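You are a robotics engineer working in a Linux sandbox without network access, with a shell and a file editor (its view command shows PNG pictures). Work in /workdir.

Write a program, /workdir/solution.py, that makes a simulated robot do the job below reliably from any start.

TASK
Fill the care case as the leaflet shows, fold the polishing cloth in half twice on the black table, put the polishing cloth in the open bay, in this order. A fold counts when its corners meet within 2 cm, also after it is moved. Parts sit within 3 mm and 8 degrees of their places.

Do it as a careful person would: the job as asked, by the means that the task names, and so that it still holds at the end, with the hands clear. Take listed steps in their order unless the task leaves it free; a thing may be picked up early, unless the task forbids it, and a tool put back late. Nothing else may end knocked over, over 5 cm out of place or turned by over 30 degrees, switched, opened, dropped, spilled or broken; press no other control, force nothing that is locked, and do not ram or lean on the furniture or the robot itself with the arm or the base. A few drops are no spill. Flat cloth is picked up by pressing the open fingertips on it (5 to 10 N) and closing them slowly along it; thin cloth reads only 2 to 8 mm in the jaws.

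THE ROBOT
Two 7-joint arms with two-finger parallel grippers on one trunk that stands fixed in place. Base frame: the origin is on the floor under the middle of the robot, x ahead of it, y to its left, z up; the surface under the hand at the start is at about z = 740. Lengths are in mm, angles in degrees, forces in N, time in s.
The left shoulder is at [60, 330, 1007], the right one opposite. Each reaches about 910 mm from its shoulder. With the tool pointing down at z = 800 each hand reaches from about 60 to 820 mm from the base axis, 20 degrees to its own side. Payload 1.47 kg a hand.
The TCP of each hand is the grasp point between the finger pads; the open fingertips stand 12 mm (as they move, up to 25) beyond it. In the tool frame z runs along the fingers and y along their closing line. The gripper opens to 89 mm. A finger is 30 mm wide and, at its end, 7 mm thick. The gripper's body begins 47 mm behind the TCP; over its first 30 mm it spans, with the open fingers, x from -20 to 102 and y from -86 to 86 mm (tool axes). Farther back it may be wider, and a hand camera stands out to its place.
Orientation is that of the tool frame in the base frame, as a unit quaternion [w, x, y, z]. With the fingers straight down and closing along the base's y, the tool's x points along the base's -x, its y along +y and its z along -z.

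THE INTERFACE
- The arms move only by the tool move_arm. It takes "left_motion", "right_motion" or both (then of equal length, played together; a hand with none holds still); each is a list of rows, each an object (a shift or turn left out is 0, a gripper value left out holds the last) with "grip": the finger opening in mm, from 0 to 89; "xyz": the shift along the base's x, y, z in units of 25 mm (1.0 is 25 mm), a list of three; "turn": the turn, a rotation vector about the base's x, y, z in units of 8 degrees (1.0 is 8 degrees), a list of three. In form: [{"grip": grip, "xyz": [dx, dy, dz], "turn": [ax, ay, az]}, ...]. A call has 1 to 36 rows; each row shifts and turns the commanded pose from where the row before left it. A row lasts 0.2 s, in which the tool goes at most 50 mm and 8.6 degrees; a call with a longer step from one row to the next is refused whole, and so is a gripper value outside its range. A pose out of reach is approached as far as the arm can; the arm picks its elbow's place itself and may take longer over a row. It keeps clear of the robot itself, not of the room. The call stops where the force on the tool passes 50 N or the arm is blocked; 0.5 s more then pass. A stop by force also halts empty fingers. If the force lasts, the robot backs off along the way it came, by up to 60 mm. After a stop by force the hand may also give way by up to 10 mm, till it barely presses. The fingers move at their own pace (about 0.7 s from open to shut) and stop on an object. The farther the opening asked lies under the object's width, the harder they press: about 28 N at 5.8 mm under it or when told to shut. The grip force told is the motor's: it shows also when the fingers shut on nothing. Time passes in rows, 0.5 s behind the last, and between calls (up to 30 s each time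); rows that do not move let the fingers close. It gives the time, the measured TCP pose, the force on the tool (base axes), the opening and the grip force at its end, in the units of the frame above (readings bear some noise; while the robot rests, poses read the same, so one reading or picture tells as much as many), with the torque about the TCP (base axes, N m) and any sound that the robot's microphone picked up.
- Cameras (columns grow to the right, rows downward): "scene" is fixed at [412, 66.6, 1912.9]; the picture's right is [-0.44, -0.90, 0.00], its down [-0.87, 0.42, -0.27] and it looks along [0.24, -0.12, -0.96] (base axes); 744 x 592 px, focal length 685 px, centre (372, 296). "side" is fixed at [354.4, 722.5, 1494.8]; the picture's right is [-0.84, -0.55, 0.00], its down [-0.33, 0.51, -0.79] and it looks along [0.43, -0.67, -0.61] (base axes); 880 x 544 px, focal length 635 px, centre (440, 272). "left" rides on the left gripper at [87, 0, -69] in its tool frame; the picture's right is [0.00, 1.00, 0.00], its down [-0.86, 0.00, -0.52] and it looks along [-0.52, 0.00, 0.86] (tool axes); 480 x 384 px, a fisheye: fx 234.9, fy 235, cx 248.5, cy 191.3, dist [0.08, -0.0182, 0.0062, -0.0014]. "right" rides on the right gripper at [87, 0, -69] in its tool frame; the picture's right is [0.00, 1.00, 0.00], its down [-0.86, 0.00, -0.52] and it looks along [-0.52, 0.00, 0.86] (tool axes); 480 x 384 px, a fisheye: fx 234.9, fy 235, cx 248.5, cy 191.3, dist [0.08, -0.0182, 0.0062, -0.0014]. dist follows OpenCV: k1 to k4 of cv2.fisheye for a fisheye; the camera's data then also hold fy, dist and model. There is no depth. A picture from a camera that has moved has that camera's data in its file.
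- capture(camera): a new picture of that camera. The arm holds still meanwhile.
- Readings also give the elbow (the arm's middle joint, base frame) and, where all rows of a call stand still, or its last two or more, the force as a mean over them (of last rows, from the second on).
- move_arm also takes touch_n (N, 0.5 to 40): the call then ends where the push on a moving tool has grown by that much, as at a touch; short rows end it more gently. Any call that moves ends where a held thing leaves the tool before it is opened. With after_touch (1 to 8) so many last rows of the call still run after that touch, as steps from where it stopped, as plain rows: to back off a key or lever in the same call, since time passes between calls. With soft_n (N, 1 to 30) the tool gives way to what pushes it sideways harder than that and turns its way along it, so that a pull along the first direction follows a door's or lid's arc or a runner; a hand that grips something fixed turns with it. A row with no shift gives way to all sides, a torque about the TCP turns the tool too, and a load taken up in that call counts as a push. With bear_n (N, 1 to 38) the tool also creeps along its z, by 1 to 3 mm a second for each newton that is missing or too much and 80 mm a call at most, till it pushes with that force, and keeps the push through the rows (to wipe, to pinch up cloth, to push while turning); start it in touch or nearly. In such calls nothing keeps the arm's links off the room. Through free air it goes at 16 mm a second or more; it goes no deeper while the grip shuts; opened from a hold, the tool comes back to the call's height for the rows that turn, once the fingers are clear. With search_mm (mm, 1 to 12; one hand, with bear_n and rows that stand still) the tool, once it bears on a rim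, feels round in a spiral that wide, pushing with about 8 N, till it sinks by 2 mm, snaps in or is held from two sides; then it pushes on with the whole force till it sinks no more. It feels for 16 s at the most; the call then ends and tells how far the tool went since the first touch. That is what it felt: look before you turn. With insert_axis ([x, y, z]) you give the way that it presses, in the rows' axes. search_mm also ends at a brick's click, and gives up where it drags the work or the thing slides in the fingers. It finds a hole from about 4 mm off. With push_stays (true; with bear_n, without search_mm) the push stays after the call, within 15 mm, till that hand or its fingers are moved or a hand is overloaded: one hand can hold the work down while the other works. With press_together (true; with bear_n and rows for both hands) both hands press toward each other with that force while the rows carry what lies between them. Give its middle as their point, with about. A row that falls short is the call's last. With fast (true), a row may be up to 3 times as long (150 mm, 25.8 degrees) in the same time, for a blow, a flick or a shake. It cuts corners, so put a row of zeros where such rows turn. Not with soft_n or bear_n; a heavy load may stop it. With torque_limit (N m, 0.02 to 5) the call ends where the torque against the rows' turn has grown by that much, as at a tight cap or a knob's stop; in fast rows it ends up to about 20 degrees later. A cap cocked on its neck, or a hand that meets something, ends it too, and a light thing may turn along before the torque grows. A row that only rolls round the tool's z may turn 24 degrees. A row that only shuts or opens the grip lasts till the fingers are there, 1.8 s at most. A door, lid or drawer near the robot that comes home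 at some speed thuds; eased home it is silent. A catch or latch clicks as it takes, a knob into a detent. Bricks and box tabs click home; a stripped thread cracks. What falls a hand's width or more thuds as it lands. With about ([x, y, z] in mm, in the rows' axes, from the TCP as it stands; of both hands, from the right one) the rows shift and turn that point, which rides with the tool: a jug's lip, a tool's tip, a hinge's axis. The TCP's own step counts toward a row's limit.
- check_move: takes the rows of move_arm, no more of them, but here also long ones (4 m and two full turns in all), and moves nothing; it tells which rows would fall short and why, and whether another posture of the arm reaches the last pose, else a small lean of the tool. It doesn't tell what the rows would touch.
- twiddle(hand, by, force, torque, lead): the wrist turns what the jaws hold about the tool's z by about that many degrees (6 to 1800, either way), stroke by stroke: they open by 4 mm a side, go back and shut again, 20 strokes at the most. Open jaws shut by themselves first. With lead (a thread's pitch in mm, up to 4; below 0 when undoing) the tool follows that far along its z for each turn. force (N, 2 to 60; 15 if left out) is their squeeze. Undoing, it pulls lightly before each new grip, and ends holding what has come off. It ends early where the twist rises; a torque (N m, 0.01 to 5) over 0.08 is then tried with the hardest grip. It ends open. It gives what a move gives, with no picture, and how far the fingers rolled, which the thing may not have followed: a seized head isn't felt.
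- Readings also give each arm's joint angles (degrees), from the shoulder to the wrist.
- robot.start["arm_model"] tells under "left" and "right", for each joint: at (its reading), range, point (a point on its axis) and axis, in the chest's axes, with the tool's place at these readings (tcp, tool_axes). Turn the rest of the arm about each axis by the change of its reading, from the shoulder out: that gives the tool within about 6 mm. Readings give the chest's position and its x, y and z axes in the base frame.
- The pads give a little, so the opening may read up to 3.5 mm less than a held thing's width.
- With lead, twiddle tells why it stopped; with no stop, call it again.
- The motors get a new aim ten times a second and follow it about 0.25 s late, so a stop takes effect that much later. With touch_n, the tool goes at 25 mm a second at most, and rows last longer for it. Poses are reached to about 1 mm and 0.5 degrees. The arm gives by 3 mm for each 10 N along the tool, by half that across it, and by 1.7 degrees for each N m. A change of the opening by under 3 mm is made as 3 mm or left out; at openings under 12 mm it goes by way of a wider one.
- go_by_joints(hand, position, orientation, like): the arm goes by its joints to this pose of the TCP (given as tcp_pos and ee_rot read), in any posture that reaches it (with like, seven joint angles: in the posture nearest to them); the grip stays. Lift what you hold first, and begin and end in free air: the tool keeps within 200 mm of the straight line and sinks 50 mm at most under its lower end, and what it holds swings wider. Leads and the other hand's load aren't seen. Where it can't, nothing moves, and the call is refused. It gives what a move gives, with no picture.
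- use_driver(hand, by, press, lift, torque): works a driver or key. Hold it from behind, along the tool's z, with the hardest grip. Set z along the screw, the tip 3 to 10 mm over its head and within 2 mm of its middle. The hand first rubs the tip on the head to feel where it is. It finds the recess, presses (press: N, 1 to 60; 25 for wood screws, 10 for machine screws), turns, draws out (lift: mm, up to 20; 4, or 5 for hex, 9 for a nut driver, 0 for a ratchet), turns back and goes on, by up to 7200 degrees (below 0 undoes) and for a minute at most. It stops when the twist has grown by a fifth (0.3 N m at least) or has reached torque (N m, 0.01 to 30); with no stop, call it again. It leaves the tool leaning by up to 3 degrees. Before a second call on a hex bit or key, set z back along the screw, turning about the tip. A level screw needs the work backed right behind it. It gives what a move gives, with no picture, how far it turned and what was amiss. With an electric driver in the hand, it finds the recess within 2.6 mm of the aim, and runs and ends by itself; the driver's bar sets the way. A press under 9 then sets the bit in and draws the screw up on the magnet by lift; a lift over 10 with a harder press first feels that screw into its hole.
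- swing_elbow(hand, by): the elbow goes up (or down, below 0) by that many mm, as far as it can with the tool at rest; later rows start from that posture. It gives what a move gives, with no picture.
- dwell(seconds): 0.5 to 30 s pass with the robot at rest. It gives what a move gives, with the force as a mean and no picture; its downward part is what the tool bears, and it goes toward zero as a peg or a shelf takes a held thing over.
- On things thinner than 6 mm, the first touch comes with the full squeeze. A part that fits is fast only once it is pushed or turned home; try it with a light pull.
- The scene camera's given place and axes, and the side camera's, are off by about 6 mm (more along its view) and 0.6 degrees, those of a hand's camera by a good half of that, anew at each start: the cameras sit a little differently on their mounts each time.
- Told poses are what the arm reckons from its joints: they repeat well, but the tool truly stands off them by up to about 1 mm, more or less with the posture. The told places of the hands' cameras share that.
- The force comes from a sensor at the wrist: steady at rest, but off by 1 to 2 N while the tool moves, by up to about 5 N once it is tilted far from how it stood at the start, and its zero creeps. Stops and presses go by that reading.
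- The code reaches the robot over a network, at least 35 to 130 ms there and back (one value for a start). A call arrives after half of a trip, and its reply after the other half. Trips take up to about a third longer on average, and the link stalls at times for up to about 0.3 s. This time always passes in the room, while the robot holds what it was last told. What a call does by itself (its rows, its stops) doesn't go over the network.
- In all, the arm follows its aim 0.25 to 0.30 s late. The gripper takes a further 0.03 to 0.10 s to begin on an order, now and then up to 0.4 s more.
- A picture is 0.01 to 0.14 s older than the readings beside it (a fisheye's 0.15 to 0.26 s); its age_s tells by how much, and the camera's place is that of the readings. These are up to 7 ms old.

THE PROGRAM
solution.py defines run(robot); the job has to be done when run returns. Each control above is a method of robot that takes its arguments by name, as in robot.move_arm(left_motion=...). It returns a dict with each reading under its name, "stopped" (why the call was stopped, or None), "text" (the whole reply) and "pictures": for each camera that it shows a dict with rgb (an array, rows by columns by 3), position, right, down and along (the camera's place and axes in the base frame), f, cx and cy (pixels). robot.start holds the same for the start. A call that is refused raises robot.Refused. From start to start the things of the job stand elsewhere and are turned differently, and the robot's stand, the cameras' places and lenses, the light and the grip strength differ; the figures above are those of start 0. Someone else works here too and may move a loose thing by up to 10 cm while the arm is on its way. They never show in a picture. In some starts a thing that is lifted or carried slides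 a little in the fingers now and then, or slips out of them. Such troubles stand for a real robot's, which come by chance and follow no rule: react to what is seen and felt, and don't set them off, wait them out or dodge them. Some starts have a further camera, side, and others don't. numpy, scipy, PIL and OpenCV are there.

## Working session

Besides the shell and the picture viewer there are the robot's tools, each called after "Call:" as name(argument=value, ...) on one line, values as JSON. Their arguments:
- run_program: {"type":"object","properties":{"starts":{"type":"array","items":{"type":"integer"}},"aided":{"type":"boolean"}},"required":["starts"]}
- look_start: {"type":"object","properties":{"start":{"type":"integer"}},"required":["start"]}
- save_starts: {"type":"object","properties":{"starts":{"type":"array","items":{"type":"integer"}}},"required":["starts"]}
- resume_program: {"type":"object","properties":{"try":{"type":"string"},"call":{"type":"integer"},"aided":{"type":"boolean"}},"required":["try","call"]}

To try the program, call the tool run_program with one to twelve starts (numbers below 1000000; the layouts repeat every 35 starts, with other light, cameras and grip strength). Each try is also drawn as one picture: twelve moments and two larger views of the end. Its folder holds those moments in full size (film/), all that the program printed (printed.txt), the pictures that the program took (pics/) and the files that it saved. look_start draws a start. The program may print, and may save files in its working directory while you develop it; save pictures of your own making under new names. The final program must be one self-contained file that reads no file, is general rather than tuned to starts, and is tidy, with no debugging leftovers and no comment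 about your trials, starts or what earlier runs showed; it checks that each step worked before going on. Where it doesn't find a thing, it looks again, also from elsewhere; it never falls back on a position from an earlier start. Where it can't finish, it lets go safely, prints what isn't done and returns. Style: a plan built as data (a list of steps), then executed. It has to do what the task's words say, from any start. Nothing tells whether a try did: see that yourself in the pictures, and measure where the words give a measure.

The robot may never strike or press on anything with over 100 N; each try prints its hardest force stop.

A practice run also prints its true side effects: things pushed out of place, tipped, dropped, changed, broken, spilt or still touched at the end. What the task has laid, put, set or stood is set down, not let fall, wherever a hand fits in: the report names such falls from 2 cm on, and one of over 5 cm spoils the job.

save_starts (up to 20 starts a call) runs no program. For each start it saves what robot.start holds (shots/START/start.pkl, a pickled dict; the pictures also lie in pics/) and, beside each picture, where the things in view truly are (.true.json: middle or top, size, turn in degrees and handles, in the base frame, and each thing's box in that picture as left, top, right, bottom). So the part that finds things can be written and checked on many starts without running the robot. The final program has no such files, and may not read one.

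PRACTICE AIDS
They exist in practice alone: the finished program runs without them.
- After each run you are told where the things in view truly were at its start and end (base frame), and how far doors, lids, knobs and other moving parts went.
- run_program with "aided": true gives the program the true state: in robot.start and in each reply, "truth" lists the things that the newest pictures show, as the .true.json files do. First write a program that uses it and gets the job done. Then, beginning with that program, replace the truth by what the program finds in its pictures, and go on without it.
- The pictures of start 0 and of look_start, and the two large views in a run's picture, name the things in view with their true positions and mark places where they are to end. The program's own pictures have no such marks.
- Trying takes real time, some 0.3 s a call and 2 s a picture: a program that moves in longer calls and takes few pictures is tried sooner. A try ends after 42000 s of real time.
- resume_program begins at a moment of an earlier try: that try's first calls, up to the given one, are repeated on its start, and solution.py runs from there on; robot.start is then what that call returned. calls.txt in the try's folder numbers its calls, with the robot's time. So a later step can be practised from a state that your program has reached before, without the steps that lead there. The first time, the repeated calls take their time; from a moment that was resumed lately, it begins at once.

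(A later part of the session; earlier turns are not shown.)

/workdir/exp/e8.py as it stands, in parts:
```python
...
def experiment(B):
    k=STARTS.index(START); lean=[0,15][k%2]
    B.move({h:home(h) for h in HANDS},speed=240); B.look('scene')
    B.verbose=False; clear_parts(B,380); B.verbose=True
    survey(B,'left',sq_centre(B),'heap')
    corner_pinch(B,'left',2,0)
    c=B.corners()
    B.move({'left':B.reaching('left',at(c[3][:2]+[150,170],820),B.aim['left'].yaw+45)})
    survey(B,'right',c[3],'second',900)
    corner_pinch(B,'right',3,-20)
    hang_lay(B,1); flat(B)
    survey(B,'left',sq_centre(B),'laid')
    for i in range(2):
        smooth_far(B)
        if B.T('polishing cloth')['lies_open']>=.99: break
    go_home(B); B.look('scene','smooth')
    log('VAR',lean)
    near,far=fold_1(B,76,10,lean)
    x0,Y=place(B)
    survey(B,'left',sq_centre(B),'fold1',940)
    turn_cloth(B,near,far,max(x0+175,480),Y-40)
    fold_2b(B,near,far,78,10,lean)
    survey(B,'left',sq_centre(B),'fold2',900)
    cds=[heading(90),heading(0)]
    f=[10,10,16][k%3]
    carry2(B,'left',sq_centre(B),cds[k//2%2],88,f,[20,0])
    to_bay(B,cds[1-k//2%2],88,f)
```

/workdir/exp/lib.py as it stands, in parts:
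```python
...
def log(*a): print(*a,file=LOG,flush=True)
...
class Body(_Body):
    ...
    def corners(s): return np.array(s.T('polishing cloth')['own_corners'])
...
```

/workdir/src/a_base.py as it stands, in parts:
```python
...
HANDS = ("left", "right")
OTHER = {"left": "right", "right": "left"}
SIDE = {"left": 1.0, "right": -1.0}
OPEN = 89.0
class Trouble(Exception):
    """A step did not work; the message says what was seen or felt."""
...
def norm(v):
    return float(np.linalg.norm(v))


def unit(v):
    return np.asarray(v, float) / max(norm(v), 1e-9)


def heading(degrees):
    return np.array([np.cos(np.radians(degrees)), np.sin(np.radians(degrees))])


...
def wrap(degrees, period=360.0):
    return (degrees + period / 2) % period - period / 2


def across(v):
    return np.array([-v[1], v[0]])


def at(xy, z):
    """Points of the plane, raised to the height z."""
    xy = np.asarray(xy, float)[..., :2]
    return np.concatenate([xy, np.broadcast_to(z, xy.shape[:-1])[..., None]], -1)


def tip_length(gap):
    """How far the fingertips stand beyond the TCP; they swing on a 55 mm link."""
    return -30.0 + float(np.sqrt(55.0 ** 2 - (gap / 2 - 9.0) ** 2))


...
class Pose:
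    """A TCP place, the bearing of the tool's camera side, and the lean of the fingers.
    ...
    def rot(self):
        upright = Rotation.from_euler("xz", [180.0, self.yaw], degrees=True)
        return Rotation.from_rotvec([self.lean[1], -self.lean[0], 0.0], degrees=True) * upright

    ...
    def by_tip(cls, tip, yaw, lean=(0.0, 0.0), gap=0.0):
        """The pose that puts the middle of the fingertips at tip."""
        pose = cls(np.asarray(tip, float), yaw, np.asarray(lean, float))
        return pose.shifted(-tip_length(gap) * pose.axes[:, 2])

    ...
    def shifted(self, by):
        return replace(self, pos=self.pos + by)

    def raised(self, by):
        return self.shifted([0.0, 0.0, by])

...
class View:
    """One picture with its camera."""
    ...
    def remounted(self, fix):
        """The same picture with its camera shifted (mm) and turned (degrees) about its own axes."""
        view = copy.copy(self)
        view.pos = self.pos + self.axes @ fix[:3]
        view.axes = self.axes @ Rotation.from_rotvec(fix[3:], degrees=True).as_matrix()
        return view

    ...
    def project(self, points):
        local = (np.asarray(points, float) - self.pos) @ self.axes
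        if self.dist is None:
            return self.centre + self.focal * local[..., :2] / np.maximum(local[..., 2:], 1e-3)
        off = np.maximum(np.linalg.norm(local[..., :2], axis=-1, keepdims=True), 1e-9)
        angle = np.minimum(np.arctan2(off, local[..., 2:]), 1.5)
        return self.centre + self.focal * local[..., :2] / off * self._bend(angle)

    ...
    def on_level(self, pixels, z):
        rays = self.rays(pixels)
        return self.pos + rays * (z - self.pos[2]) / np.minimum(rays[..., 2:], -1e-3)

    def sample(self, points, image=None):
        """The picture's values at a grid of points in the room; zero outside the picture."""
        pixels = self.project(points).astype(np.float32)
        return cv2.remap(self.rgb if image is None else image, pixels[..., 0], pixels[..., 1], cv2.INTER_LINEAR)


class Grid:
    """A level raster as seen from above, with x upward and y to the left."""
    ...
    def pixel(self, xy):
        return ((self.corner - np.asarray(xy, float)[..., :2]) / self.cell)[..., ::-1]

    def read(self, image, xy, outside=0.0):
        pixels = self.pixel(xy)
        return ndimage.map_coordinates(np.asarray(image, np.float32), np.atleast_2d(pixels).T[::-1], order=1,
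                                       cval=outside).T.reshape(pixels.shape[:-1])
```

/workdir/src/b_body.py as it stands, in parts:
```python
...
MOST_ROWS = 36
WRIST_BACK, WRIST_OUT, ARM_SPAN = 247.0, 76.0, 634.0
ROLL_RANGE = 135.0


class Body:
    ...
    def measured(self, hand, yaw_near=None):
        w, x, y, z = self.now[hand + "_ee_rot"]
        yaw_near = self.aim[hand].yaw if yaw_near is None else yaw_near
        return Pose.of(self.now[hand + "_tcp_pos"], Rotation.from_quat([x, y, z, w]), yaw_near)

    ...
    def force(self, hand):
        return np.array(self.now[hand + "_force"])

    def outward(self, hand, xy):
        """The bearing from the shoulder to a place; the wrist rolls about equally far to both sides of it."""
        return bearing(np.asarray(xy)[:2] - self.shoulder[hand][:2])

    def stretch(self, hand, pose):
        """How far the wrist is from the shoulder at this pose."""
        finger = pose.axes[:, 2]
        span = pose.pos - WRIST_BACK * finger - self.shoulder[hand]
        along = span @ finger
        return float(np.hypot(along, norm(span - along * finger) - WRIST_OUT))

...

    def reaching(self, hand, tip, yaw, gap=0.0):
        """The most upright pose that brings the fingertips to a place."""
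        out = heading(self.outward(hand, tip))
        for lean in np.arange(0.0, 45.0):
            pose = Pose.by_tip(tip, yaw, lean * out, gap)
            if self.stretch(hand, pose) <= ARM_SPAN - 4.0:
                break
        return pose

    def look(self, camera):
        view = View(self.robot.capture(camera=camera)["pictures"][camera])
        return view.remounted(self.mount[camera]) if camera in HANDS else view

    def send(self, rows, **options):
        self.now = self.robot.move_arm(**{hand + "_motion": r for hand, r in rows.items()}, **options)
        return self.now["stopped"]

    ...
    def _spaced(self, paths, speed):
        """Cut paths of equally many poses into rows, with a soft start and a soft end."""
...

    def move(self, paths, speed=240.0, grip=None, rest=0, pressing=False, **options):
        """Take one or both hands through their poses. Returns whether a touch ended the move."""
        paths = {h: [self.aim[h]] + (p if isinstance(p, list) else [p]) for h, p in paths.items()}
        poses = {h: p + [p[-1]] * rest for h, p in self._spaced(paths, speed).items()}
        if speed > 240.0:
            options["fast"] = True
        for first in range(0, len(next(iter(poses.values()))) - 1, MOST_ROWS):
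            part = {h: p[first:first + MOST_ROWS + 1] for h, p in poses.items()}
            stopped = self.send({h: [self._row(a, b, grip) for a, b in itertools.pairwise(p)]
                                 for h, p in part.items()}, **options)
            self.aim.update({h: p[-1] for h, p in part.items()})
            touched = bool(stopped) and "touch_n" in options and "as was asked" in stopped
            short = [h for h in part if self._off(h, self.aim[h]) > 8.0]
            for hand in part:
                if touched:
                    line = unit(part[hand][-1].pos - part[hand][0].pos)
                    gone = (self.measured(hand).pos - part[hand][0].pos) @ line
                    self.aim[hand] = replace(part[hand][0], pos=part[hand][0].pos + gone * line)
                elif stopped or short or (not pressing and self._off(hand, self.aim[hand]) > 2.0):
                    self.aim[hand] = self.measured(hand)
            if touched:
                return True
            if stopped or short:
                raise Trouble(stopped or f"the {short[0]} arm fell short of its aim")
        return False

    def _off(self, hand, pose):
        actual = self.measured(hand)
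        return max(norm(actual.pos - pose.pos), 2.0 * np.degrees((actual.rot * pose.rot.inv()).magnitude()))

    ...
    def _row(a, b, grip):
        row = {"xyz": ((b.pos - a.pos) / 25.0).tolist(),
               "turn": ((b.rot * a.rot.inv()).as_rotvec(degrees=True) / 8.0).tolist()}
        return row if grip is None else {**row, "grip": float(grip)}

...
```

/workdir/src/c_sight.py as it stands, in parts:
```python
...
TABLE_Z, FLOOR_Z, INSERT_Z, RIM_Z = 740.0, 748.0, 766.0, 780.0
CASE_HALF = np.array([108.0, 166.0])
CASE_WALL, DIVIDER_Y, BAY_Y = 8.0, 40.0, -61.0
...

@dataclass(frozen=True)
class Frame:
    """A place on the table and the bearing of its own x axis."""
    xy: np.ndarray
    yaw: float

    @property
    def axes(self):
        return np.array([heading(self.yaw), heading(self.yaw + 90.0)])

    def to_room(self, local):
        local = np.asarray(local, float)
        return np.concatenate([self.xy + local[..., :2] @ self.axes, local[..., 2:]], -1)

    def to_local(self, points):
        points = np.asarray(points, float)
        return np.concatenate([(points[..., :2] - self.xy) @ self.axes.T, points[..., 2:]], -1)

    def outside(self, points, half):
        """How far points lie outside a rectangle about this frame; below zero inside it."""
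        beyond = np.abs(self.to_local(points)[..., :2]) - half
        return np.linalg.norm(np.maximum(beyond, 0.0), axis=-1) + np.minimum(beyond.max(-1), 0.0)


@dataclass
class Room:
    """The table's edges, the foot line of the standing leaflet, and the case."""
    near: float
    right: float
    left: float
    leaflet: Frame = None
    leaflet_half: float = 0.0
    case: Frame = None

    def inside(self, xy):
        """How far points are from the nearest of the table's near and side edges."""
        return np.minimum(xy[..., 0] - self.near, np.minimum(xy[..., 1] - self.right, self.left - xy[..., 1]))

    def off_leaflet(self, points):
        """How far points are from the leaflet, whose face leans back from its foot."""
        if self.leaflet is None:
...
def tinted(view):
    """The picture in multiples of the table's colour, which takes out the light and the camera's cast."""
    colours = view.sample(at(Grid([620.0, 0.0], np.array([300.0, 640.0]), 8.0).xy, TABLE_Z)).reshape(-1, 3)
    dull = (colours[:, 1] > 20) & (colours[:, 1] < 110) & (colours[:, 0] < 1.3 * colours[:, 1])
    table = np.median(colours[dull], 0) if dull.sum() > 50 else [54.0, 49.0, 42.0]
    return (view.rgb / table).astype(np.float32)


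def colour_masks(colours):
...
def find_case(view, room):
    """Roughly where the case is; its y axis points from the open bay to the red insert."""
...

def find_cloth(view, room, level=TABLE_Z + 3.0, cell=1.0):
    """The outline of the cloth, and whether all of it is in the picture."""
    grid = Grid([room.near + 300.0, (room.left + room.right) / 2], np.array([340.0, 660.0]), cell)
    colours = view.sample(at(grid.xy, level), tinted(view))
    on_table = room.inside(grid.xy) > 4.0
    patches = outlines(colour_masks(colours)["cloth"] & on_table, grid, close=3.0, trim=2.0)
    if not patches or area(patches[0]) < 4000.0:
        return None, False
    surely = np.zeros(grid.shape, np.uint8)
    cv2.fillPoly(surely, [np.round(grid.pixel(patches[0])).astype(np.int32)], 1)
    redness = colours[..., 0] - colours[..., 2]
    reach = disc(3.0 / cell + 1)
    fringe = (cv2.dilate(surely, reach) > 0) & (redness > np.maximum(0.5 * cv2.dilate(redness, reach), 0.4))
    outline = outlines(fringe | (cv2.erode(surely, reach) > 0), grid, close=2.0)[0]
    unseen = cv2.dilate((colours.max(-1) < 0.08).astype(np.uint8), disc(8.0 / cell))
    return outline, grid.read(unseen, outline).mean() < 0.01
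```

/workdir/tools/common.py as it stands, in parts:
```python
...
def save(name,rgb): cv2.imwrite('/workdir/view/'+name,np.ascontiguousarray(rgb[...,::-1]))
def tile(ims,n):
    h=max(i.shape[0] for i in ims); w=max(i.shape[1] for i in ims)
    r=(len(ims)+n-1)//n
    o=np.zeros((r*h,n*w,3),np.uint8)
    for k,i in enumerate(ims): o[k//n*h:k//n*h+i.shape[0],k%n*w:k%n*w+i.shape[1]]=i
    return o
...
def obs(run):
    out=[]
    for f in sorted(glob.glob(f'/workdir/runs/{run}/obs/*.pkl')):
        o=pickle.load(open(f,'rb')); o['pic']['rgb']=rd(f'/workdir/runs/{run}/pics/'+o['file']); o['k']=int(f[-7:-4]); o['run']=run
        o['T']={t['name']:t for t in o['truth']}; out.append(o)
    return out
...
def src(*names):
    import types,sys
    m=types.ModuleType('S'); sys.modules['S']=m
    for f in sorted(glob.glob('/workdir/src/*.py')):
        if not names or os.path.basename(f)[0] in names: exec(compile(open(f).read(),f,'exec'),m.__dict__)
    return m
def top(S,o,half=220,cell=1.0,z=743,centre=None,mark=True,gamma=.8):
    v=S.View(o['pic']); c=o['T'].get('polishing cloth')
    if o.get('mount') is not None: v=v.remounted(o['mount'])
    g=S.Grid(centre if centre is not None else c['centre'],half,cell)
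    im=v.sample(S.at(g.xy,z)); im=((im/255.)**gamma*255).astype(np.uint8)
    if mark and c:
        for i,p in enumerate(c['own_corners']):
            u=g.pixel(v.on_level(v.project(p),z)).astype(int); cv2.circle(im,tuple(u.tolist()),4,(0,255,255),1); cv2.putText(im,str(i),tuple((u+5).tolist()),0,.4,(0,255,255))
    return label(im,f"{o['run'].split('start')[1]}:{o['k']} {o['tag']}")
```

```bash
cd /workdir; python3 - <<'E'
s=open('src/b_body.py').read()
s=s.replace("ROLL_RANGE = 135.0\n",'''ROLL_RANGE = 150.0
USUAL_POSTURE = [10.0, -10.0, -10.0, 125.0, 0.0, 65.0, 0.0]


def hand_boxes(gap):
    """The gripper, its camera and the wrist as boxes in the tool frame: lower and upper corners."""
    tip, inner, link = tip_length(gap), gap / 2, 53.0 + 0.4 * gap
    jaw = [[(-15, inner, tip - 8), (15, inner + 7, tip)],
           [(-15, inner, tip - 42), (15, inner + 13, tip - 8)],
           [(-14, inner, -42), (14, (inner + 21 + link) / 2, tip - 42)],
           [(-14, inner, -75), (14, link, -42)]]
    mirrored = [[(a[0], -b[1], a[2]), (b[0], -a[1], b[2])] for a, b in jaw]
    return np.array(jaw + mirrored + [[(-24, -50, -70), (24, 50, -45)], [(-36, -50, -150), (36, 50, -70)],
                                      [(-56, -17, -125), (-32, 17, -78)], [(70, -16, -102), (111, 16, -62)],
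                                      [(36, -10, -135), (90, 10, -85)], [(-46, -46, -300), (46, 46, -150)]], float)


def hand_points(pose, gap):
    """Points all over the hand at this pose."""
    boxes = hand_boxes(gap)
    shares = np.array(list(itertools.product([0.0, 0.5, 1.0], repeat=3)))
    return pose.pos + (boxes[:, :1] + shares * (boxes[:, 1:] - boxes[:, :1])).reshape(-1, 3) @ pose.axes.T


def hand_clearance(pose, gap, points):
    """How near the hand at this pose comes to any of these points."""
    local = (points - pose.pos) @ pose.axes
    local = local[np.abs(local[:, :2]).max(1) < 150.0]
    boxes = hand_boxes(gap)[:, :, None]
    beyond = np.maximum(boxes[:, 0] - local, local - boxes[:, 1])
    return float((np.linalg.norm(np.maximum(beyond, 0.0), axis=-1) + np.minimum(beyond.max(-1), 0.0)).min(initial=40.0))
''')
i=s.index("    def reaching(self"); j=s.index("    def look(self")
s=s[:i]+'''    def reaching(self, hand, tip, yaw, gap=0.0, lean=(0.0, 0.0)):
        """The pose that brings the fingertips to a place, leaning outward no more than it must."""
        out = heading(self.outward(hand, tip))
        for more in np.arange(0.0, 50.0):
            pose = Pose.by_tip(tip, yaw, lean + more * out, gap)
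            if self.stretch(hand, pose) <= ARM_SPAN - 4.0:
                break
        return pose

    def lifted(self, hand, pose, by):
        """The pose with its fingertips higher, leaning further only where the arm is too short for that."""
        if self.stretch(hand, pose.raised(by)) <= ARM_SPAN:
            return pose.raised(by)
        return self.reaching(hand, pose.tip() + [0.0, 0.0, by], pose.yaw, lean=pose.lean)

    def apart(self, poses, gap=40.0):
        """Whether both hands and forearms have room at these poses."""
        wrists = {h: (p.pos - WRIST_BACK * p.axes[:, 2])[:2] for h, p in poses.items()}
        for hand in HANDS:
            forearm = np.linspace(self.shoulder[hand][:2], wrists[hand] - WRIST_OUT * heading(
                self.outward(hand, wrists[hand])), 30)
            if np.linalg.norm(forearm - wrists[OTHER[hand]], axis=1).min() < 160.0:
                return False
        return hand_clearance(poses["left"], gap, hand_points(poses["right"], gap)) > 8.0

'''+s[j:]
i=s.index("    def move(self"); j=s.index("    def _off(self")
s=s[:i]+'''    def move(self, paths, speed=240.0, grip=None, rest=0, **options):
        """Take one or both hands through their poses. Returns whether a touch ended the move."""
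        paths = {h: [self.aim[h]] + (p if isinstance(p, list) else [p]) for h, p in paths.items()}
        poses = {h: p[1:] + [p[-1]] * rest for h, p in self._spaced(paths, speed).items()}
        count = len(next(iter(poses.values())))
        return any(self._play({h: p[first:first + MOST_ROWS] for h, p in poses.items()}, [grip] * MOST_ROWS,
                              **options, **({"fast": True} if speed > 240.0 else {}))
                   for first in range(0, count, MOST_ROWS))

    def press(self, poses, grips, force):
        """Play one pose and one opening to a row while the fingertips bear on what is under them."""
        self._play({h: [self.aim[h]] * 4 + [q.shifted(self.aim[h].pos - p[0].pos) for q in p] for h, p in poses.items()},
                   [grips[0]] * 4 + list(grips), bear_n=force)

    def _play(self, poses, grips, **options):
        stopped = self.send({h: [self._row(a, b, g) for a, b, g in zip([self.aim[h]] + p, p, grips)]
                             for h, p in poses.items()}, **options)
        touched = "as was asked" in (stopped or "")
        short = "out of reach" in self.now["text"] and max(self._off(h, p[-1]) for h, p in poses.items()) > 6.0
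        for hand, path in poses.items():
            begin, end, actual = self.aim[hand], path[-1], self.measured(hand)
            if touched:
                line = unit(end.pos - begin.pos)
                self.aim[hand] = begin.shifted((actual.pos - begin.pos) @ line * line)
            elif stopped or short:
                self.aim[hand] = actual
            elif "bear_n" in options:
                finger = end.axes[:, 2]
                self.aim[hand] = end.shifted(((actual.pos - end.pos) @ finger + 0.3 * options["bear_n"]) * finger)
            else:
                free = norm(self.force(hand)) < 3.0
                self.aim[hand] = actual if free and self._off(hand, end) > 2.0 else end
        if short or (stopped and not touched):
            raise Trouble(stopped or "an arm fell short of its aim")
        return touched

'''+s[j:]
s+='''
    def rise(self, hands, height):
        """Lift the fingertips straight up to a height, where they are below it."""
        lifts = {h: height - self.aim[h].tip()[2] for h in hands}
        if max(lifts.values()) > 1.0:
            self.move({h: self.lifted(h, self.aim[h], max(by, 0.0)) for h, by in lifts.items()})

    def park(self, hands=HANDS):
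        """Take the hands out to the sides, where they hide nothing, with the arms in their usual posture."""
        rests = {h: Pose(np.array([330.0, SIDE[h] * 520.0, 980.0]), SIDE[h] * 30.0) for h in hands}
        away = {h: p for h, p in rests.items() if self._off(h, p) > 5.0}
        if away:
            self.rise(away, 900.0)
            self.move(away)
        for hand in away:
            joints = self.now[hand + "_joint angles"]
            if joints[5] < 10.0 or abs(joints[2]) > 70.0 or abs(joints[4]) > 60.0:
                x, y, z, w = rests[hand].rot.as_quat()
                try:
                    self.now = self.robot.go_by_joints(hand=hand, position=rests[hand].pos.tolist(),
                                                       orientation=[w, x, y, z], like=USUAL_POSTURE)
                except self.robot.Refused:
                    continue
                self.aim[hand] = self.measured(hand)

    def look_down(self, hand, xy, height, yaw=None):
        """A picture from the hand's camera at this height over a place, with that place well in view."""
        yaw = self.outward(hand, xy) if yaw is None else yaw
        for tilt in np.arange(0.0, 40.0, 2.0):
            lean = (18.0 * (height > 1000.0)) * heading(yaw) + tilt * heading(self.outward(hand, xy))
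            pose = Pose(at(xy, height), yaw, lean)
            back = 0.3 * (height - TABLE_Z) * np.sin(np.radians(tilt)) * heading(self.outward(hand, xy))
            ahead = (30.0 if height <= 1000.0 else 0.0) * heading(yaw)
            pose = pose.shifted(at(ahead - back, 0.0) - pose.axes @ [87.0, 0.0, -69.0])
            if self.stretch(hand, pose) <= ARM_SPAN - 4.0:
                break
        self.rise([hand], min(pose.tip()[2], 900.0))
        self.move({hand: pose}, grip=OPEN, rest=1)
        return self.look(hand)
'''
open('src/b_body.py','w').write(s)
s=open('src/c_sight.py').read()
i=s.index("def find_cloth")
s=s[:i]+'''def edge_pixels(view, image, points, normals, reach):
    """Along each normal, the pixel where the image rises most steeply, and how steeply."""
    offsets = np.linspace(-1.3 * reach, 1.3 * reach, 41)
    probes = points[:, None] + normals[:, None] * offsets[:, None]
    slopes = ndimage.gaussian_filter1d(view.sample(probes, image), 0.5 / (offsets[1] - offsets[0]) + 0.5, order=1)
    best = np.argmax(slopes[:, 4:-4], 1) + 4
    rows = np.arange(len(points))
    return view.project(probes[rows, best]), slopes[rows, best] / (offsets[1] - offsets[0])


def case_edges(pockets):
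    """Points on the edges of the rim and of these pockets, with normals toward the wood or the insert."""
    ways = [heading(a) for a in range(0, 360, 90)]
    edges = []

    def straight(centre, half, z, inward, kind, sides=ways):
        for way in sides:
            for share in np.linspace(-0.85, 0.85, 12):
                xy = centre + half * (way + share * across(way))
                edges.append([*xy, z, *(-way if inward else way), 0.0, kind])

    inner = CASE_HALF - CASE_WALL
    low = DIVIDER_Y + CASE_WALL / 2
    straight(np.zeros(2), CASE_HALF - 0.4, RIM_Z, True, 0)
    straight(np.array([0.0, (inner[1] + low) / 2]), np.array([inner[0], (inner[1] - low) / 2]) - 0.2, RIM_Z, False, 0)
    for centre, half, is_round in pockets:
        if is_round:
            edges += [[*(centre + half * heading(a)), INSERT_Z, *heading(a), 0.0, 1] for a in range(0, 360, 15)]
        else:
            straight(centre, half, INSERT_Z, False, 1)
    edges = np.array(edges)
    return edges[:, :3], edges[:, 3:6], edges[:, 6] > 0


def fit_case(views, case, pockets, calibrate=False):
    """Fit the case's edges in hand pictures. Returns its frame, the camera's true mounting and the share seen."""
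    points, normals, on_insert = case_edges(pockets)
    pictures = [tinted(view) for view in views]
    looseness = np.array([3.0] * 3 + [0.35] * 3) * (1.0 if calibrate else 1e-3)

    def placed(state):
        frame = Frame(state[:2], state[2])
        return frame.to_room(points), at(normals[:, :2] @ frame.axes, 0.0)

    def misses(state, seen):
        spots, ways = placed(state)
        return np.concatenate([((view.remounted(state[3:]).on_level(pixels, spots[:, 2:]) - spots) * ways).sum(1)[clear]
                               for view, (pixels, clear) in zip(views, seen)] + [state[3:] / looseness])

    state = np.concatenate([case.xy, [case.yaw], np.zeros(6)])
    for reach in (9.0, 6.0, 3.5, 2.0, 2.0):
        seen = []
        for view, colours in zip(views, pictures):
            wood, red = (edge_pixels(view.remounted(state[3:]), image, *placed(state), reach)
                         for image in (colours[..., 1].copy(), colours[..., 0] - colours[..., 1]))
            seen.append((np.where(on_insert[:, None], red[0], wood[0]), np.where(on_insert, red[1] > 0.04, wood[1] > 0.1)))
        fit = least_squares(misses, state, args=(seen,), loss="cauchy", f_scale=reach / 5.0)
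        state = fit.x
    return Frame(state[:2], state[2]), state[3:], np.sum(np.abs(fit.fun) < 0.8) / len(points) / len(views)


'''+s[i:]
open('src/c_sight.py','w').write(s)
E
cat > tools/t_case.py <<'E'
import sys; sys.path.insert(0,'/workdir/tools')
from common import *
import time
S=src('a','c'); A=np.array
PK=[(A([x,y]),A([r,r]),True) for x,y,r in [[-70,130,17.6],[0,130,21.6],[70,130,19.6],[-79.8,66.2,11.6],[78,66.2,14.5]]]+[(A([0,66.2]),A([40.6,13.6]),False)]
np.set_printoptions(precision=2,suppress=True,linewidth=170)
for run in ('005_start0','005_start15','005_start9','005_start28'):
    O=[o for o in obs(run) if o['tag']=='case']; c=O[0]['T']['care case']; tb=O[0]['T']['black table']['top']
    room=S.Room(tb[0]-355,tb[1]-645,tb[1]+645); V=[S.View(o['pic']) for o in O]
    C=[S.find_case(v,room) for v in V]; print(run,[f and ((f.xy-c['centre'][:2]).round().tolist(),round(S.wrap(f.yaw-c['yaw']),1)) for f in C],[(round(o['now']['right_tcp_pos'][2])) for o in O])
    f0=[f for f in C if f][0]; t=time.time()
    for sel in ([0,1,2,3,4],[0,1,2],[0,2,3],[1,2,4]):
        f,m,q=S.fit_case([V[i] for i in sel],f0,PK,True); print('  ',sel,f.xy-c['centre'][:2],round(S.wrap(f.yaw-c['yaw']),2),m,round(q,2))
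    f,m,q=S.fit_case(V,f0,PK,True)
    print('  single',[((g.xy-f.xy).round(1).tolist(),round(q,2).item()) for g,_,q in (S.fit_case([v.remounted(m)],f,PK) for v in V)],time.time()-t)
E
python3 tools/t_case.py
```

```text
005_start0 [([5.0, -17.0], np.float64(-0.3)), None, ([-5.0, -14.0], np.float64(-0.6)), None, ([2.0, -1.0], np.float64(-0.4))] [924, 924, 924, 863, 1004]
   [0, 1, 2, 3, 4] [0.74 0.25] 0.01 [-1.5  -0.94  0.76 -0.19  0.09  0.07] 0.77
   [0, 1, 2] [0.74 0.27] 0.02 [-1.1  -0.09  0.79  0.01  0.03  0.03] 0.81
   [0, 2, 3] [ 4.53 -1.7 ] -2.7 [ 2.99 -0.25  0.64  0.   -1.33  2.37] 0.83
   [1, 2, 4] [0.76 0.36] 0.11 [-1.14 -0.61  1.02 -0.13  0.08 -0.07] 0.78
  single [([-0.3, 0.2], 0.87), ([0.1, 0.1], 0.8), ([0.2, -0.1], 0.86), ([-0.2, -0.3], 0.85), ([0.3, 0.2], 0.75)] 4.510961294174194
005_start15 [None, ([14.0, 4.0], np.float64(0.1)), None, None, None] [923, 924, 924, 863, 1003]
   [0, 1, 2, 3, 4] [0.71 0.28] 0.53 [-0.26  2.2  -1.62 -0.27  0.13 -0.29] 0.78
   [0, 1, 2] [ 0.76 -0.28] 0.73 [-0.69  3.   -1.82 -0.12  0.25 -0.43] 0.78
   [0, 2, 3] [0.4 0.8] 0.26 [ 0.73  2.23 -1.63 -0.32 -0.09 -0.04] 0.75
   [1, 2, 4] [ 0.86 -0.96] 0.98 [-1.28  3.1  -1.58 -0.11  0.42 -0.65] 0.76
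  single [([0.0, -0.0], 0.83), ([0.2, -0.0], 0.85), ([-0.0, -0.5], 0.68), ([-0.2, 0.3], 0.79), ([-0.1, 0.1], 0.81)] 3.4807310104370117
005_start9 [([0.0, 1.0], np.float64(-0.2)), ([-1.0, 1.0], np.float64(0.0)), None, ([2.0, 1.0], np.float64(-0.5)), ([-1.0, 2.0], np.float64(-0.2))] [925, 925, 924, 865, 1004]
   [0, 1, 2, 3, 4] [-9.18  1.39] -5.72 [ 7.94  0.27 -2.05 -0.19 -2.69  4.85] 0.76
   [0, 1, 2] [-0.41  1.12] -0.09 [-0.81 -0.1  -2.38 -0.15  0.25  0.05] 0.81
   [0, 2, 3] [-8.45  1.54] -5.37 [ 7.6   0.21 -2.42 -0.19 -2.62  4.49] 0.79
   [1, 2, 4] [-0.26  1.26] -0.0 [-1.3  -0.67 -2.06 -0.27  0.36  0.07] 0.77
  single [([-0.0, -0.2], 0.8), ([-0.1, -0.4], 0.87), ([0.0, 0.2], 0.8), ([0.3, 0.1], 0.83), ([-0.1, 0.4], 0.75)] 3.0665605068206787
005_start28 [([20.0, -3.0], np.float64(-0.2)), ([11.0, 0.0], np.float64(-0.1)), None, ([21.0, -3.0], np.float64(-0.9)), ([2.0, -5.0], np.float64(-0.2))] [924, 924, 925, 864, 1004]
   [0, 1, 2, 3, 4] [ 0.05 -1.48] -0.29 [-5.32 -0.76  6.56 -0.09  0.19  0.05] 0.8
   [0, 1, 2] [ 0.29 -1.42] -0.29 [-5.06 -0.79  6.51 -0.11  0.12  0.05] 0.86
   [0, 2, 3] [ 0.17 -1.69] -0.27 [-4.8  -0.7   6.4  -0.04  0.11  0.  ] 0.84
   [1, 2, 4] [ 0.08 -1.39] -0.3 [-5.06 -0.42  6.63 -0.02  0.15  0.06] 0.79
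  single [([0.0, -0.1], 0.79), ([0.0, 0.1], 0.88), ([0.1, -0.1], 0.81), ([-0.1, 0.0], 0.88), ([-0.2, 0.1], 0.76)] 3.1212918758392334
```

```bash
cd /workdir; python3 - <<'E'
s=open('src/c_sight.py').read()
i=s.index("def fit_case"); j=s.index("def find_cloth")
s=s[:i]+'''def slide_to_insert(view, case):
    """The case's frame, shifted to where its red insert shows in a near picture."""
    grid = Grid([0.0, 100.0], np.array([170.0, 130.0]), 2.0)
    red = colour_masks(view.sample(case.to_room(at(grid.xy, INSERT_Z + 6.0)), tinted(view)))["insert"]
    cover = cv2.boxFilter(red.astype(np.float32), -1, (57, 99), borderType=cv2.BORDER_CONSTANT)
    best = grid.xy[cover >= 0.99 * cover.max()].mean(0)
    return Frame(case.to_room(best - [0.0, 101.0]), case.yaw)


def fit_case(views, case, pockets, calibrate=False):
    """Fit the case's edges in hand pictures. Returns its frame, the camera's true mounting and the share seen."""
    points, normals, on_insert = case_edges(pockets)
    pictures = [tinted(view) for view in views]
    looseness = np.array([3.0] * 3 + [0.35] * 3) * (1.0 if calibrate else 1e-3)

    def placed(state):
        frame = Frame(state[:2], state[2])
        return frame.to_room(points), at(normals[:, :2] @ frame.axes, 0.0)

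    def misses(state, seen, spread):
        spots, ways = placed(state)
        off = np.concatenate([((view.remounted(state[3:]).on_level(pixels, spots[:, 2:]) - spots) * ways).sum(1)[clear]
                              for view, (pixels, clear) in zip(views, seen)])
        return np.concatenate([np.arctan(off / spread / 2.0) * 2.0 * spread, state[3:] / looseness])

    state = np.concatenate([case.xy, [case.yaw], np.zeros(6)])
    for reach in (10.0, 7.0, 4.0, 2.0, 2.0):
        seen = []
        for view, colours in zip(views, pictures):
            wood, red = (edge_pixels(view.remounted(state[3:]), image, *placed(state), reach)
                         for image in (colours[..., 1].copy(), colours[..., 0] - colours[..., 1]))
            seen.append((np.where(on_insert[:, None], red[0], wood[0]), np.where(on_insert, red[1] > 0.04, wood[1] > 0.1)))
        fit = least_squares(misses, state, args=(seen, reach / 5.0))
        state = fit.x
    return Frame(state[:2], state[2]), state[3:], np.sum(np.abs(fit.fun[:-6]) < 0.6) / len(points) / len(views)


'''+s[j:]
open('src/c_sight.py','w').write(s)
s=open('tools/t_case.py').read()
s=s.replace("C=[S.find_case(v,room) for v in V]","C=[S.slide_to_insert(v,S.Frame(A(c['centre'][:2])+[25,-20],c['yaw']+2)) for v in V]").replace("round(S.wrap(f.yaw-c['yaw']),1))","0)")
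open('tools/t_case.py','w').write(s)
E
python3 tools/t_case.py
```

```text
005_start0 [([1.0, 1.0], 0), ([-1.0, 3.0], 0), ([-1.0, -0.0], 0), ([2.0, 0.0], 0), ([0.0, 2.0], 0)] [924, 924, 924, 863, 1004]
   [0, 1, 2, 3, 4] [0.73 0.25] 0.02 [-1.58 -0.97  0.72 -0.2   0.11  0.05] 0.73
   [0, 1, 2] [0.75 0.25] 0.01 [-1.14 -0.04  0.72  0.02  0.04  0.05] 0.77
   [0, 2, 3] [ 1.16 -0.26] -0.34 [-0.93 -0.26  0.5   0.02 -0.05  0.36] 0.8
   [1, 2, 4] [0.76 0.36] 0.12 [-1.22 -0.54  0.98 -0.12  0.09 -0.08] 0.73
  single [([-0.3, 0.2], 0.79), ([0.0, 0.1], 0.75), ([0.2, -0.1], 0.8), ([-0.2, -0.3], 0.78), ([0.3, 0.2], 0.67)] 3.49798846244812
005_start15 [([7.0, -1.0], 0), ([1.0, 4.0], 0), ([4.0, -2.0], 0), ([8.0, -1.0], 0), ([6.0, 2.0], 0)] [923, 924, 924, 863, 1003]
   [0, 1, 2, 3, 4] [0.68 0.5 ] 0.44 [-0.21  2.17 -1.66 -0.29  0.1  -0.21] 0.74
   [0, 1, 2] [0.73 0.37] 0.46 [-0.22  2.91 -1.84 -0.14  0.09 -0.21] 0.75
   [0, 2, 3] [0.4 0.8] 0.26 [ 0.7   2.34 -1.66 -0.29 -0.09 -0.05] 0.72
   [1, 2, 4] [ 0.8  -0.08] 0.62 [-0.88  2.84 -1.68 -0.17  0.27 -0.34] 0.73
  single [([0.0, -0.1], 0.78), ([0.3, -0.1], 0.8), ([-0.0, -0.4], 0.6), ([-0.2, 0.3], 0.75), ([-0.1, 0.1], 0.75)] 3.116795301437378
005_start9 [([6.0, 2.0], 0), ([2.0, 2.0], 0), ([4.0, 1.0], 0), ([8.0, 1.0], 0), ([4.0, 3.0], 0)] [925, 925, 924, 865, 1004]
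   [0, 1, 2, 3, 4] [-1.39  1.07] -0.78 [-0.57 -0.03 -2.1  -0.18  0.04  0.69] 0.68
   [0, 1, 2] [-0.54  1.11] -0.18 [-0.62 -0.01 -2.39 -0.13  0.19  0.12] 0.75
   [0, 2, 3] [-0.87  1.24] -0.66 [-0.32  0.16 -2.62 -0.09 -0.07  0.53] 0.71
   [1, 2, 4] [-0.55  1.27] -0.18 [-0.96 -0.62 -2.07 -0.26  0.26  0.2 ] 0.72
  single [([-0.2, 0.0], 0.71), ([-0.2, -0.3], 0.81), ([0.1, 0.4], 0.76), ([0.4, -0.4], 0.73), ([0.0, 0.5], 0.69)] 3.7747387886047363
005_start28 [([5.0, -9.0], 0), ([5.0, -1.0], 0), ([-3.0, -7.0], 0), ([4.0, -9.0], 0), ([6.0, -5.0], 0)] [924, 924, 925, 864, 1004]
   [0, 1, 2, 3, 4] [ 0.01 -1.3 ] -0.4 [-5.08 -0.77  6.53 -0.09  0.12  0.14] 0.76
   [0, 1, 2] [ 0.05 -1.29] -0.41 [-4.83 -0.53  6.62 -0.04  0.06  0.15] 0.77
   [0, 2, 3] [ 0.13 -1.52] -0.33 [-4.66 -0.93  6.33 -0.11  0.04  0.06] 0.79
   [1, 2, 4] [ 0.02 -1.17] -0.44 [-4.88 -0.45  6.57 -0.02  0.08  0.18] 0.75
  single [([0.1, -0.1], 0.72), ([0.0, 0.1], 0.8), ([0.1, -0.1], 0.76), ([-0.1, 0.0], 0.83), ([-0.2, 0.1], 0.71)] 3.5128815174102783
```

```bash
cd /workdir; python3 - <<'E'
s=open('src/b_body.py').read()
i=s.index("    def look_down(")
s=s[:i]+'''    def viewpoint(self, hand, target, distance, yaw=None):
        """A pose from which the hand's camera has the target midway between the fingertips and the picture's top."""
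        out = self.outward(hand, target)
        sight = np.array([-np.sin(np.radians(15.0)), 0.0, np.cos(np.radians(15.0))])
        for lean in np.arange(15.0 if yaw is None else 0.0, 50.0):
            pose = Pose(np.asarray(target, float), out if yaw is None else yaw, lean * heading(out))
            pose = pose.shifted(-pose.axes @ (distance * sight + CAMERA_AT))
            if self.stretch(hand, pose) <= ARM_SPAN - 4.0:
                break
        return pose

    def look_from(self, hand, pose):
        self.rise([hand], min(pose.tip()[2], 880.0))
        self.move({hand: pose}, grip=OPEN, rest=1)
        return self.look(hand)
'''
s=s.replace("ROLL_RANGE = 150.0\n","ROLL_RANGE = 150.0\nCAMERA_AT = np.array([87.0, 0.0, -69.0])\n")
open('src/b_body.py','w').write(s)
s=open('src/c_sight.py').read()
s+='''

@dataclass(frozen=True)
class Corner:
    """A point of the cloth's outline, the way it points, and how much it looks like one of the cloth's own corners."""
    xy: np.ndarray
    out: np.ndarray
    score: float
    runs: tuple


def evenly(outline):
    """The outline, smoothed, with a point on each millimetre."""
    ring = ndimage.gaussian_filter1d(outline, 1.5, axis=0, mode="wrap")
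    ring = np.vstack([ring, ring[:1]])
    gone = np.concatenate([[0.0], np.cumsum(np.linalg.norm(np.diff(ring, axis=0), axis=1))])
    return np.stack([np.interp(np.arange(gone[-1]), gone, ring[:, k]) for k in (0, 1)], -1)


def fitted_line(points):
    middle = points.mean(0)
    way = np.linalg.svd(points - middle, full_matrices=False)[2][0]
    return middle, way * np.sign(way @ (points[-1] - points[0]))


def cloth_corners(view, outline):
    """The outline's points; an own corner is square and sharp, has straight edges and lies in one even layer."""
    ring = evenly(outline)
    shade = np.log(cv2.GaussianBlur(tinted(view)[..., :2].sum(-1), (0, 0), 0.7) + 0.1)
    back, on = ring - np.roll(ring, 14, 0), np.roll(ring, -14, 0) - ring
    bend = np.degrees(np.arctan2(back[:, 0] * on[:, 1] - back[:, 1] * on[:, 0], (back * on).sum(1)))
    corners = []
    for i in np.flatnonzero((bend == ndimage.maximum_filter1d(bend, 25, mode="wrap")) & (bend > 30.0)):
        sides = [np.take(ring, i + way * np.arange(5, 330), 0, mode="wrap") for way in (-1, 1)]
        lines = [fitted_line(side[:26]) for side in sides]
        angle = np.degrees(np.arccos(np.clip(lines[0][1] @ lines[1][1], -1.0, 1.0)))
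        if not 20.0 < angle < 150.0:
            continue
        strays = [np.abs((side - p) @ across(way)) > 2.0 + 0.08 * np.arange(len(side)) for side, (p, way) in zip(sides, lines)]
        runs = tuple(5.0 + np.argmax(np.append(stray, True)) for stray in strays)
        tip = np.linalg.solve([across(way) for _, way in lines], [p @ across(way) for p, way in lines])
        wedge = tip + np.stack(np.meshgrid(*[np.arange(5.0, 50.0, 2.0)] * 2), -1) @ np.array([way for _, way in lines])
        within = np.add.outer(*[np.arange(5.0, 50.0, 2.0)] * 2) < 62.0
        shades = view.sample(at(wedge, TABLE_Z + 3.0), shade)[within]
        blunt, uneven = norm(tip - ring[i]), np.subtract(*np.percentile(shades, [97, 3]))
        score = (np.exp(-((angle - 90.0) / 25.0) ** 2) * np.prod(np.minimum(runs, 80.0) / 80.0) ** 0.6
                 * np.exp(-max(blunt - 3.5, 0.0) / 4.0) * np.exp(-max(uneven - 0.1, 0.0) / 0.35))
        corners.append(Corner(ring[i] + unit(tip - ring[i]) * min(blunt, 2.0), -unit(lines[0][1] + lines[1][1]), score, runs))
        DEBUG.append((ring[i], angle, runs, blunt, uneven, score))
    return sorted(corners, key=lambda corner: -corner.score)
DEBUG=[]
'''
open('src/c_sight.py','w').write(s)
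E
cat > tools/t_corner.py <<'E'
import sys; sys.path.insert(0,'/workdir/tools')
from common import *
S=src('a','c'); A=np.array
rows=[]; ims=[]
for n in map(int,sys.argv[1].split(',')):
  for r in runs(n):
    for o in obs(r):
        if o['cam']=='side' or not (o['cam']+':'+o['tag'] in sys.argv[2:]): continue
        c=o['T']['polishing cloth']; tb=o['T']['black table']['top']
        if c['lies_open']>.85: continue
        v=S.View(o['pic']); 
        if o.get('mount') is not None: v=v.remounted(o['mount'])
        room=S.Room(tb[0]-355,tb[1]-645,tb[1]+645); ol,whole=S.find_cloth(v,room)
        if ol is None: continue
        S.DEBUG.clear(); C=S.cloth_corners(v,ol); tc=v.on_level(v.project(c['own_corners']),743)[:,:2]
        im=top(S,o,210,1.3); g=S.Grid(c['centre'],210,1.3)
        for p,an,ru,bl,un,sc in S.DEBUG: rows.append([np.linalg.norm(tc-p,axis=1).min(),an,*sorted(ru),bl,un,sc])
        for k in C:
            if k.score>.02: u=g.pixel(k.xy).astype(int); cv2.putText(im,f'{k.score*100:.0f}',tuple((u+g.pixel(k.xy+k.out*14)-g.pixel(k.xy)+[-8,4]).astype(int).tolist()),0,.5,(90,255,90),1)
        ims.append(im)
R=A(rows); ok=R[:,0]<14
for lo,hi in ((0,.02),(.02,.05),(.05,.1),(.1,.2),(.2,.4),(.4,.6),(.6,1.1)): k=(R[:,-1]>=lo)&(R[:,-1]<hi); print(lo,k.sum(),ok[k].sum())
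np.set_printoptions(precision=2,suppress=True,linewidth=170)
print(np.percentile(R[ok],[10,30,50,70,90],axis=0)); print(np.percentile(R[~ok],[10,30,50,70,90],axis=0)); np.save('/tmp/corner.npy',R)
save('a.png',tile(ims[:int(os.environ.get('M',24))],6))
E
python3 tools/t_corner.py 14,6 left:heap left:laid scene:laid
```

```text
0 55 7
0.02 22 8
0.05 16 5
0.1 24 5
0.2 29 8
0.4 20 7
0.6 52 35
[[  3.03  85.71   5.    49.4    1.34   0.07   0.02]
 [  4.84  88.08  37.    75.2    1.95   0.11   0.15]
 [  6.4   91.69  53.   104.     2.42   0.17   0.57]
 [  7.52  98.96  83.   225.6    3.08   0.28   0.84]
 [ 10.18 120.41 276.4  307.6    5.67   0.63   0.99]]
[[ 19.33  81.08   5.    48.2    1.34   0.15   0.  ]
 [ 35.08  93.26  34.6   68.6    2.27   0.27   0.01]
 [ 45.66 102.18  44.    89.     3.06   0.4    0.1 ]
 [ 56.48 122.34  62.4  153.8    4.24   0.58   0.28]
 [ 93.48 140.65 132.2  306.2    6.17   0.98   0.65]]
```

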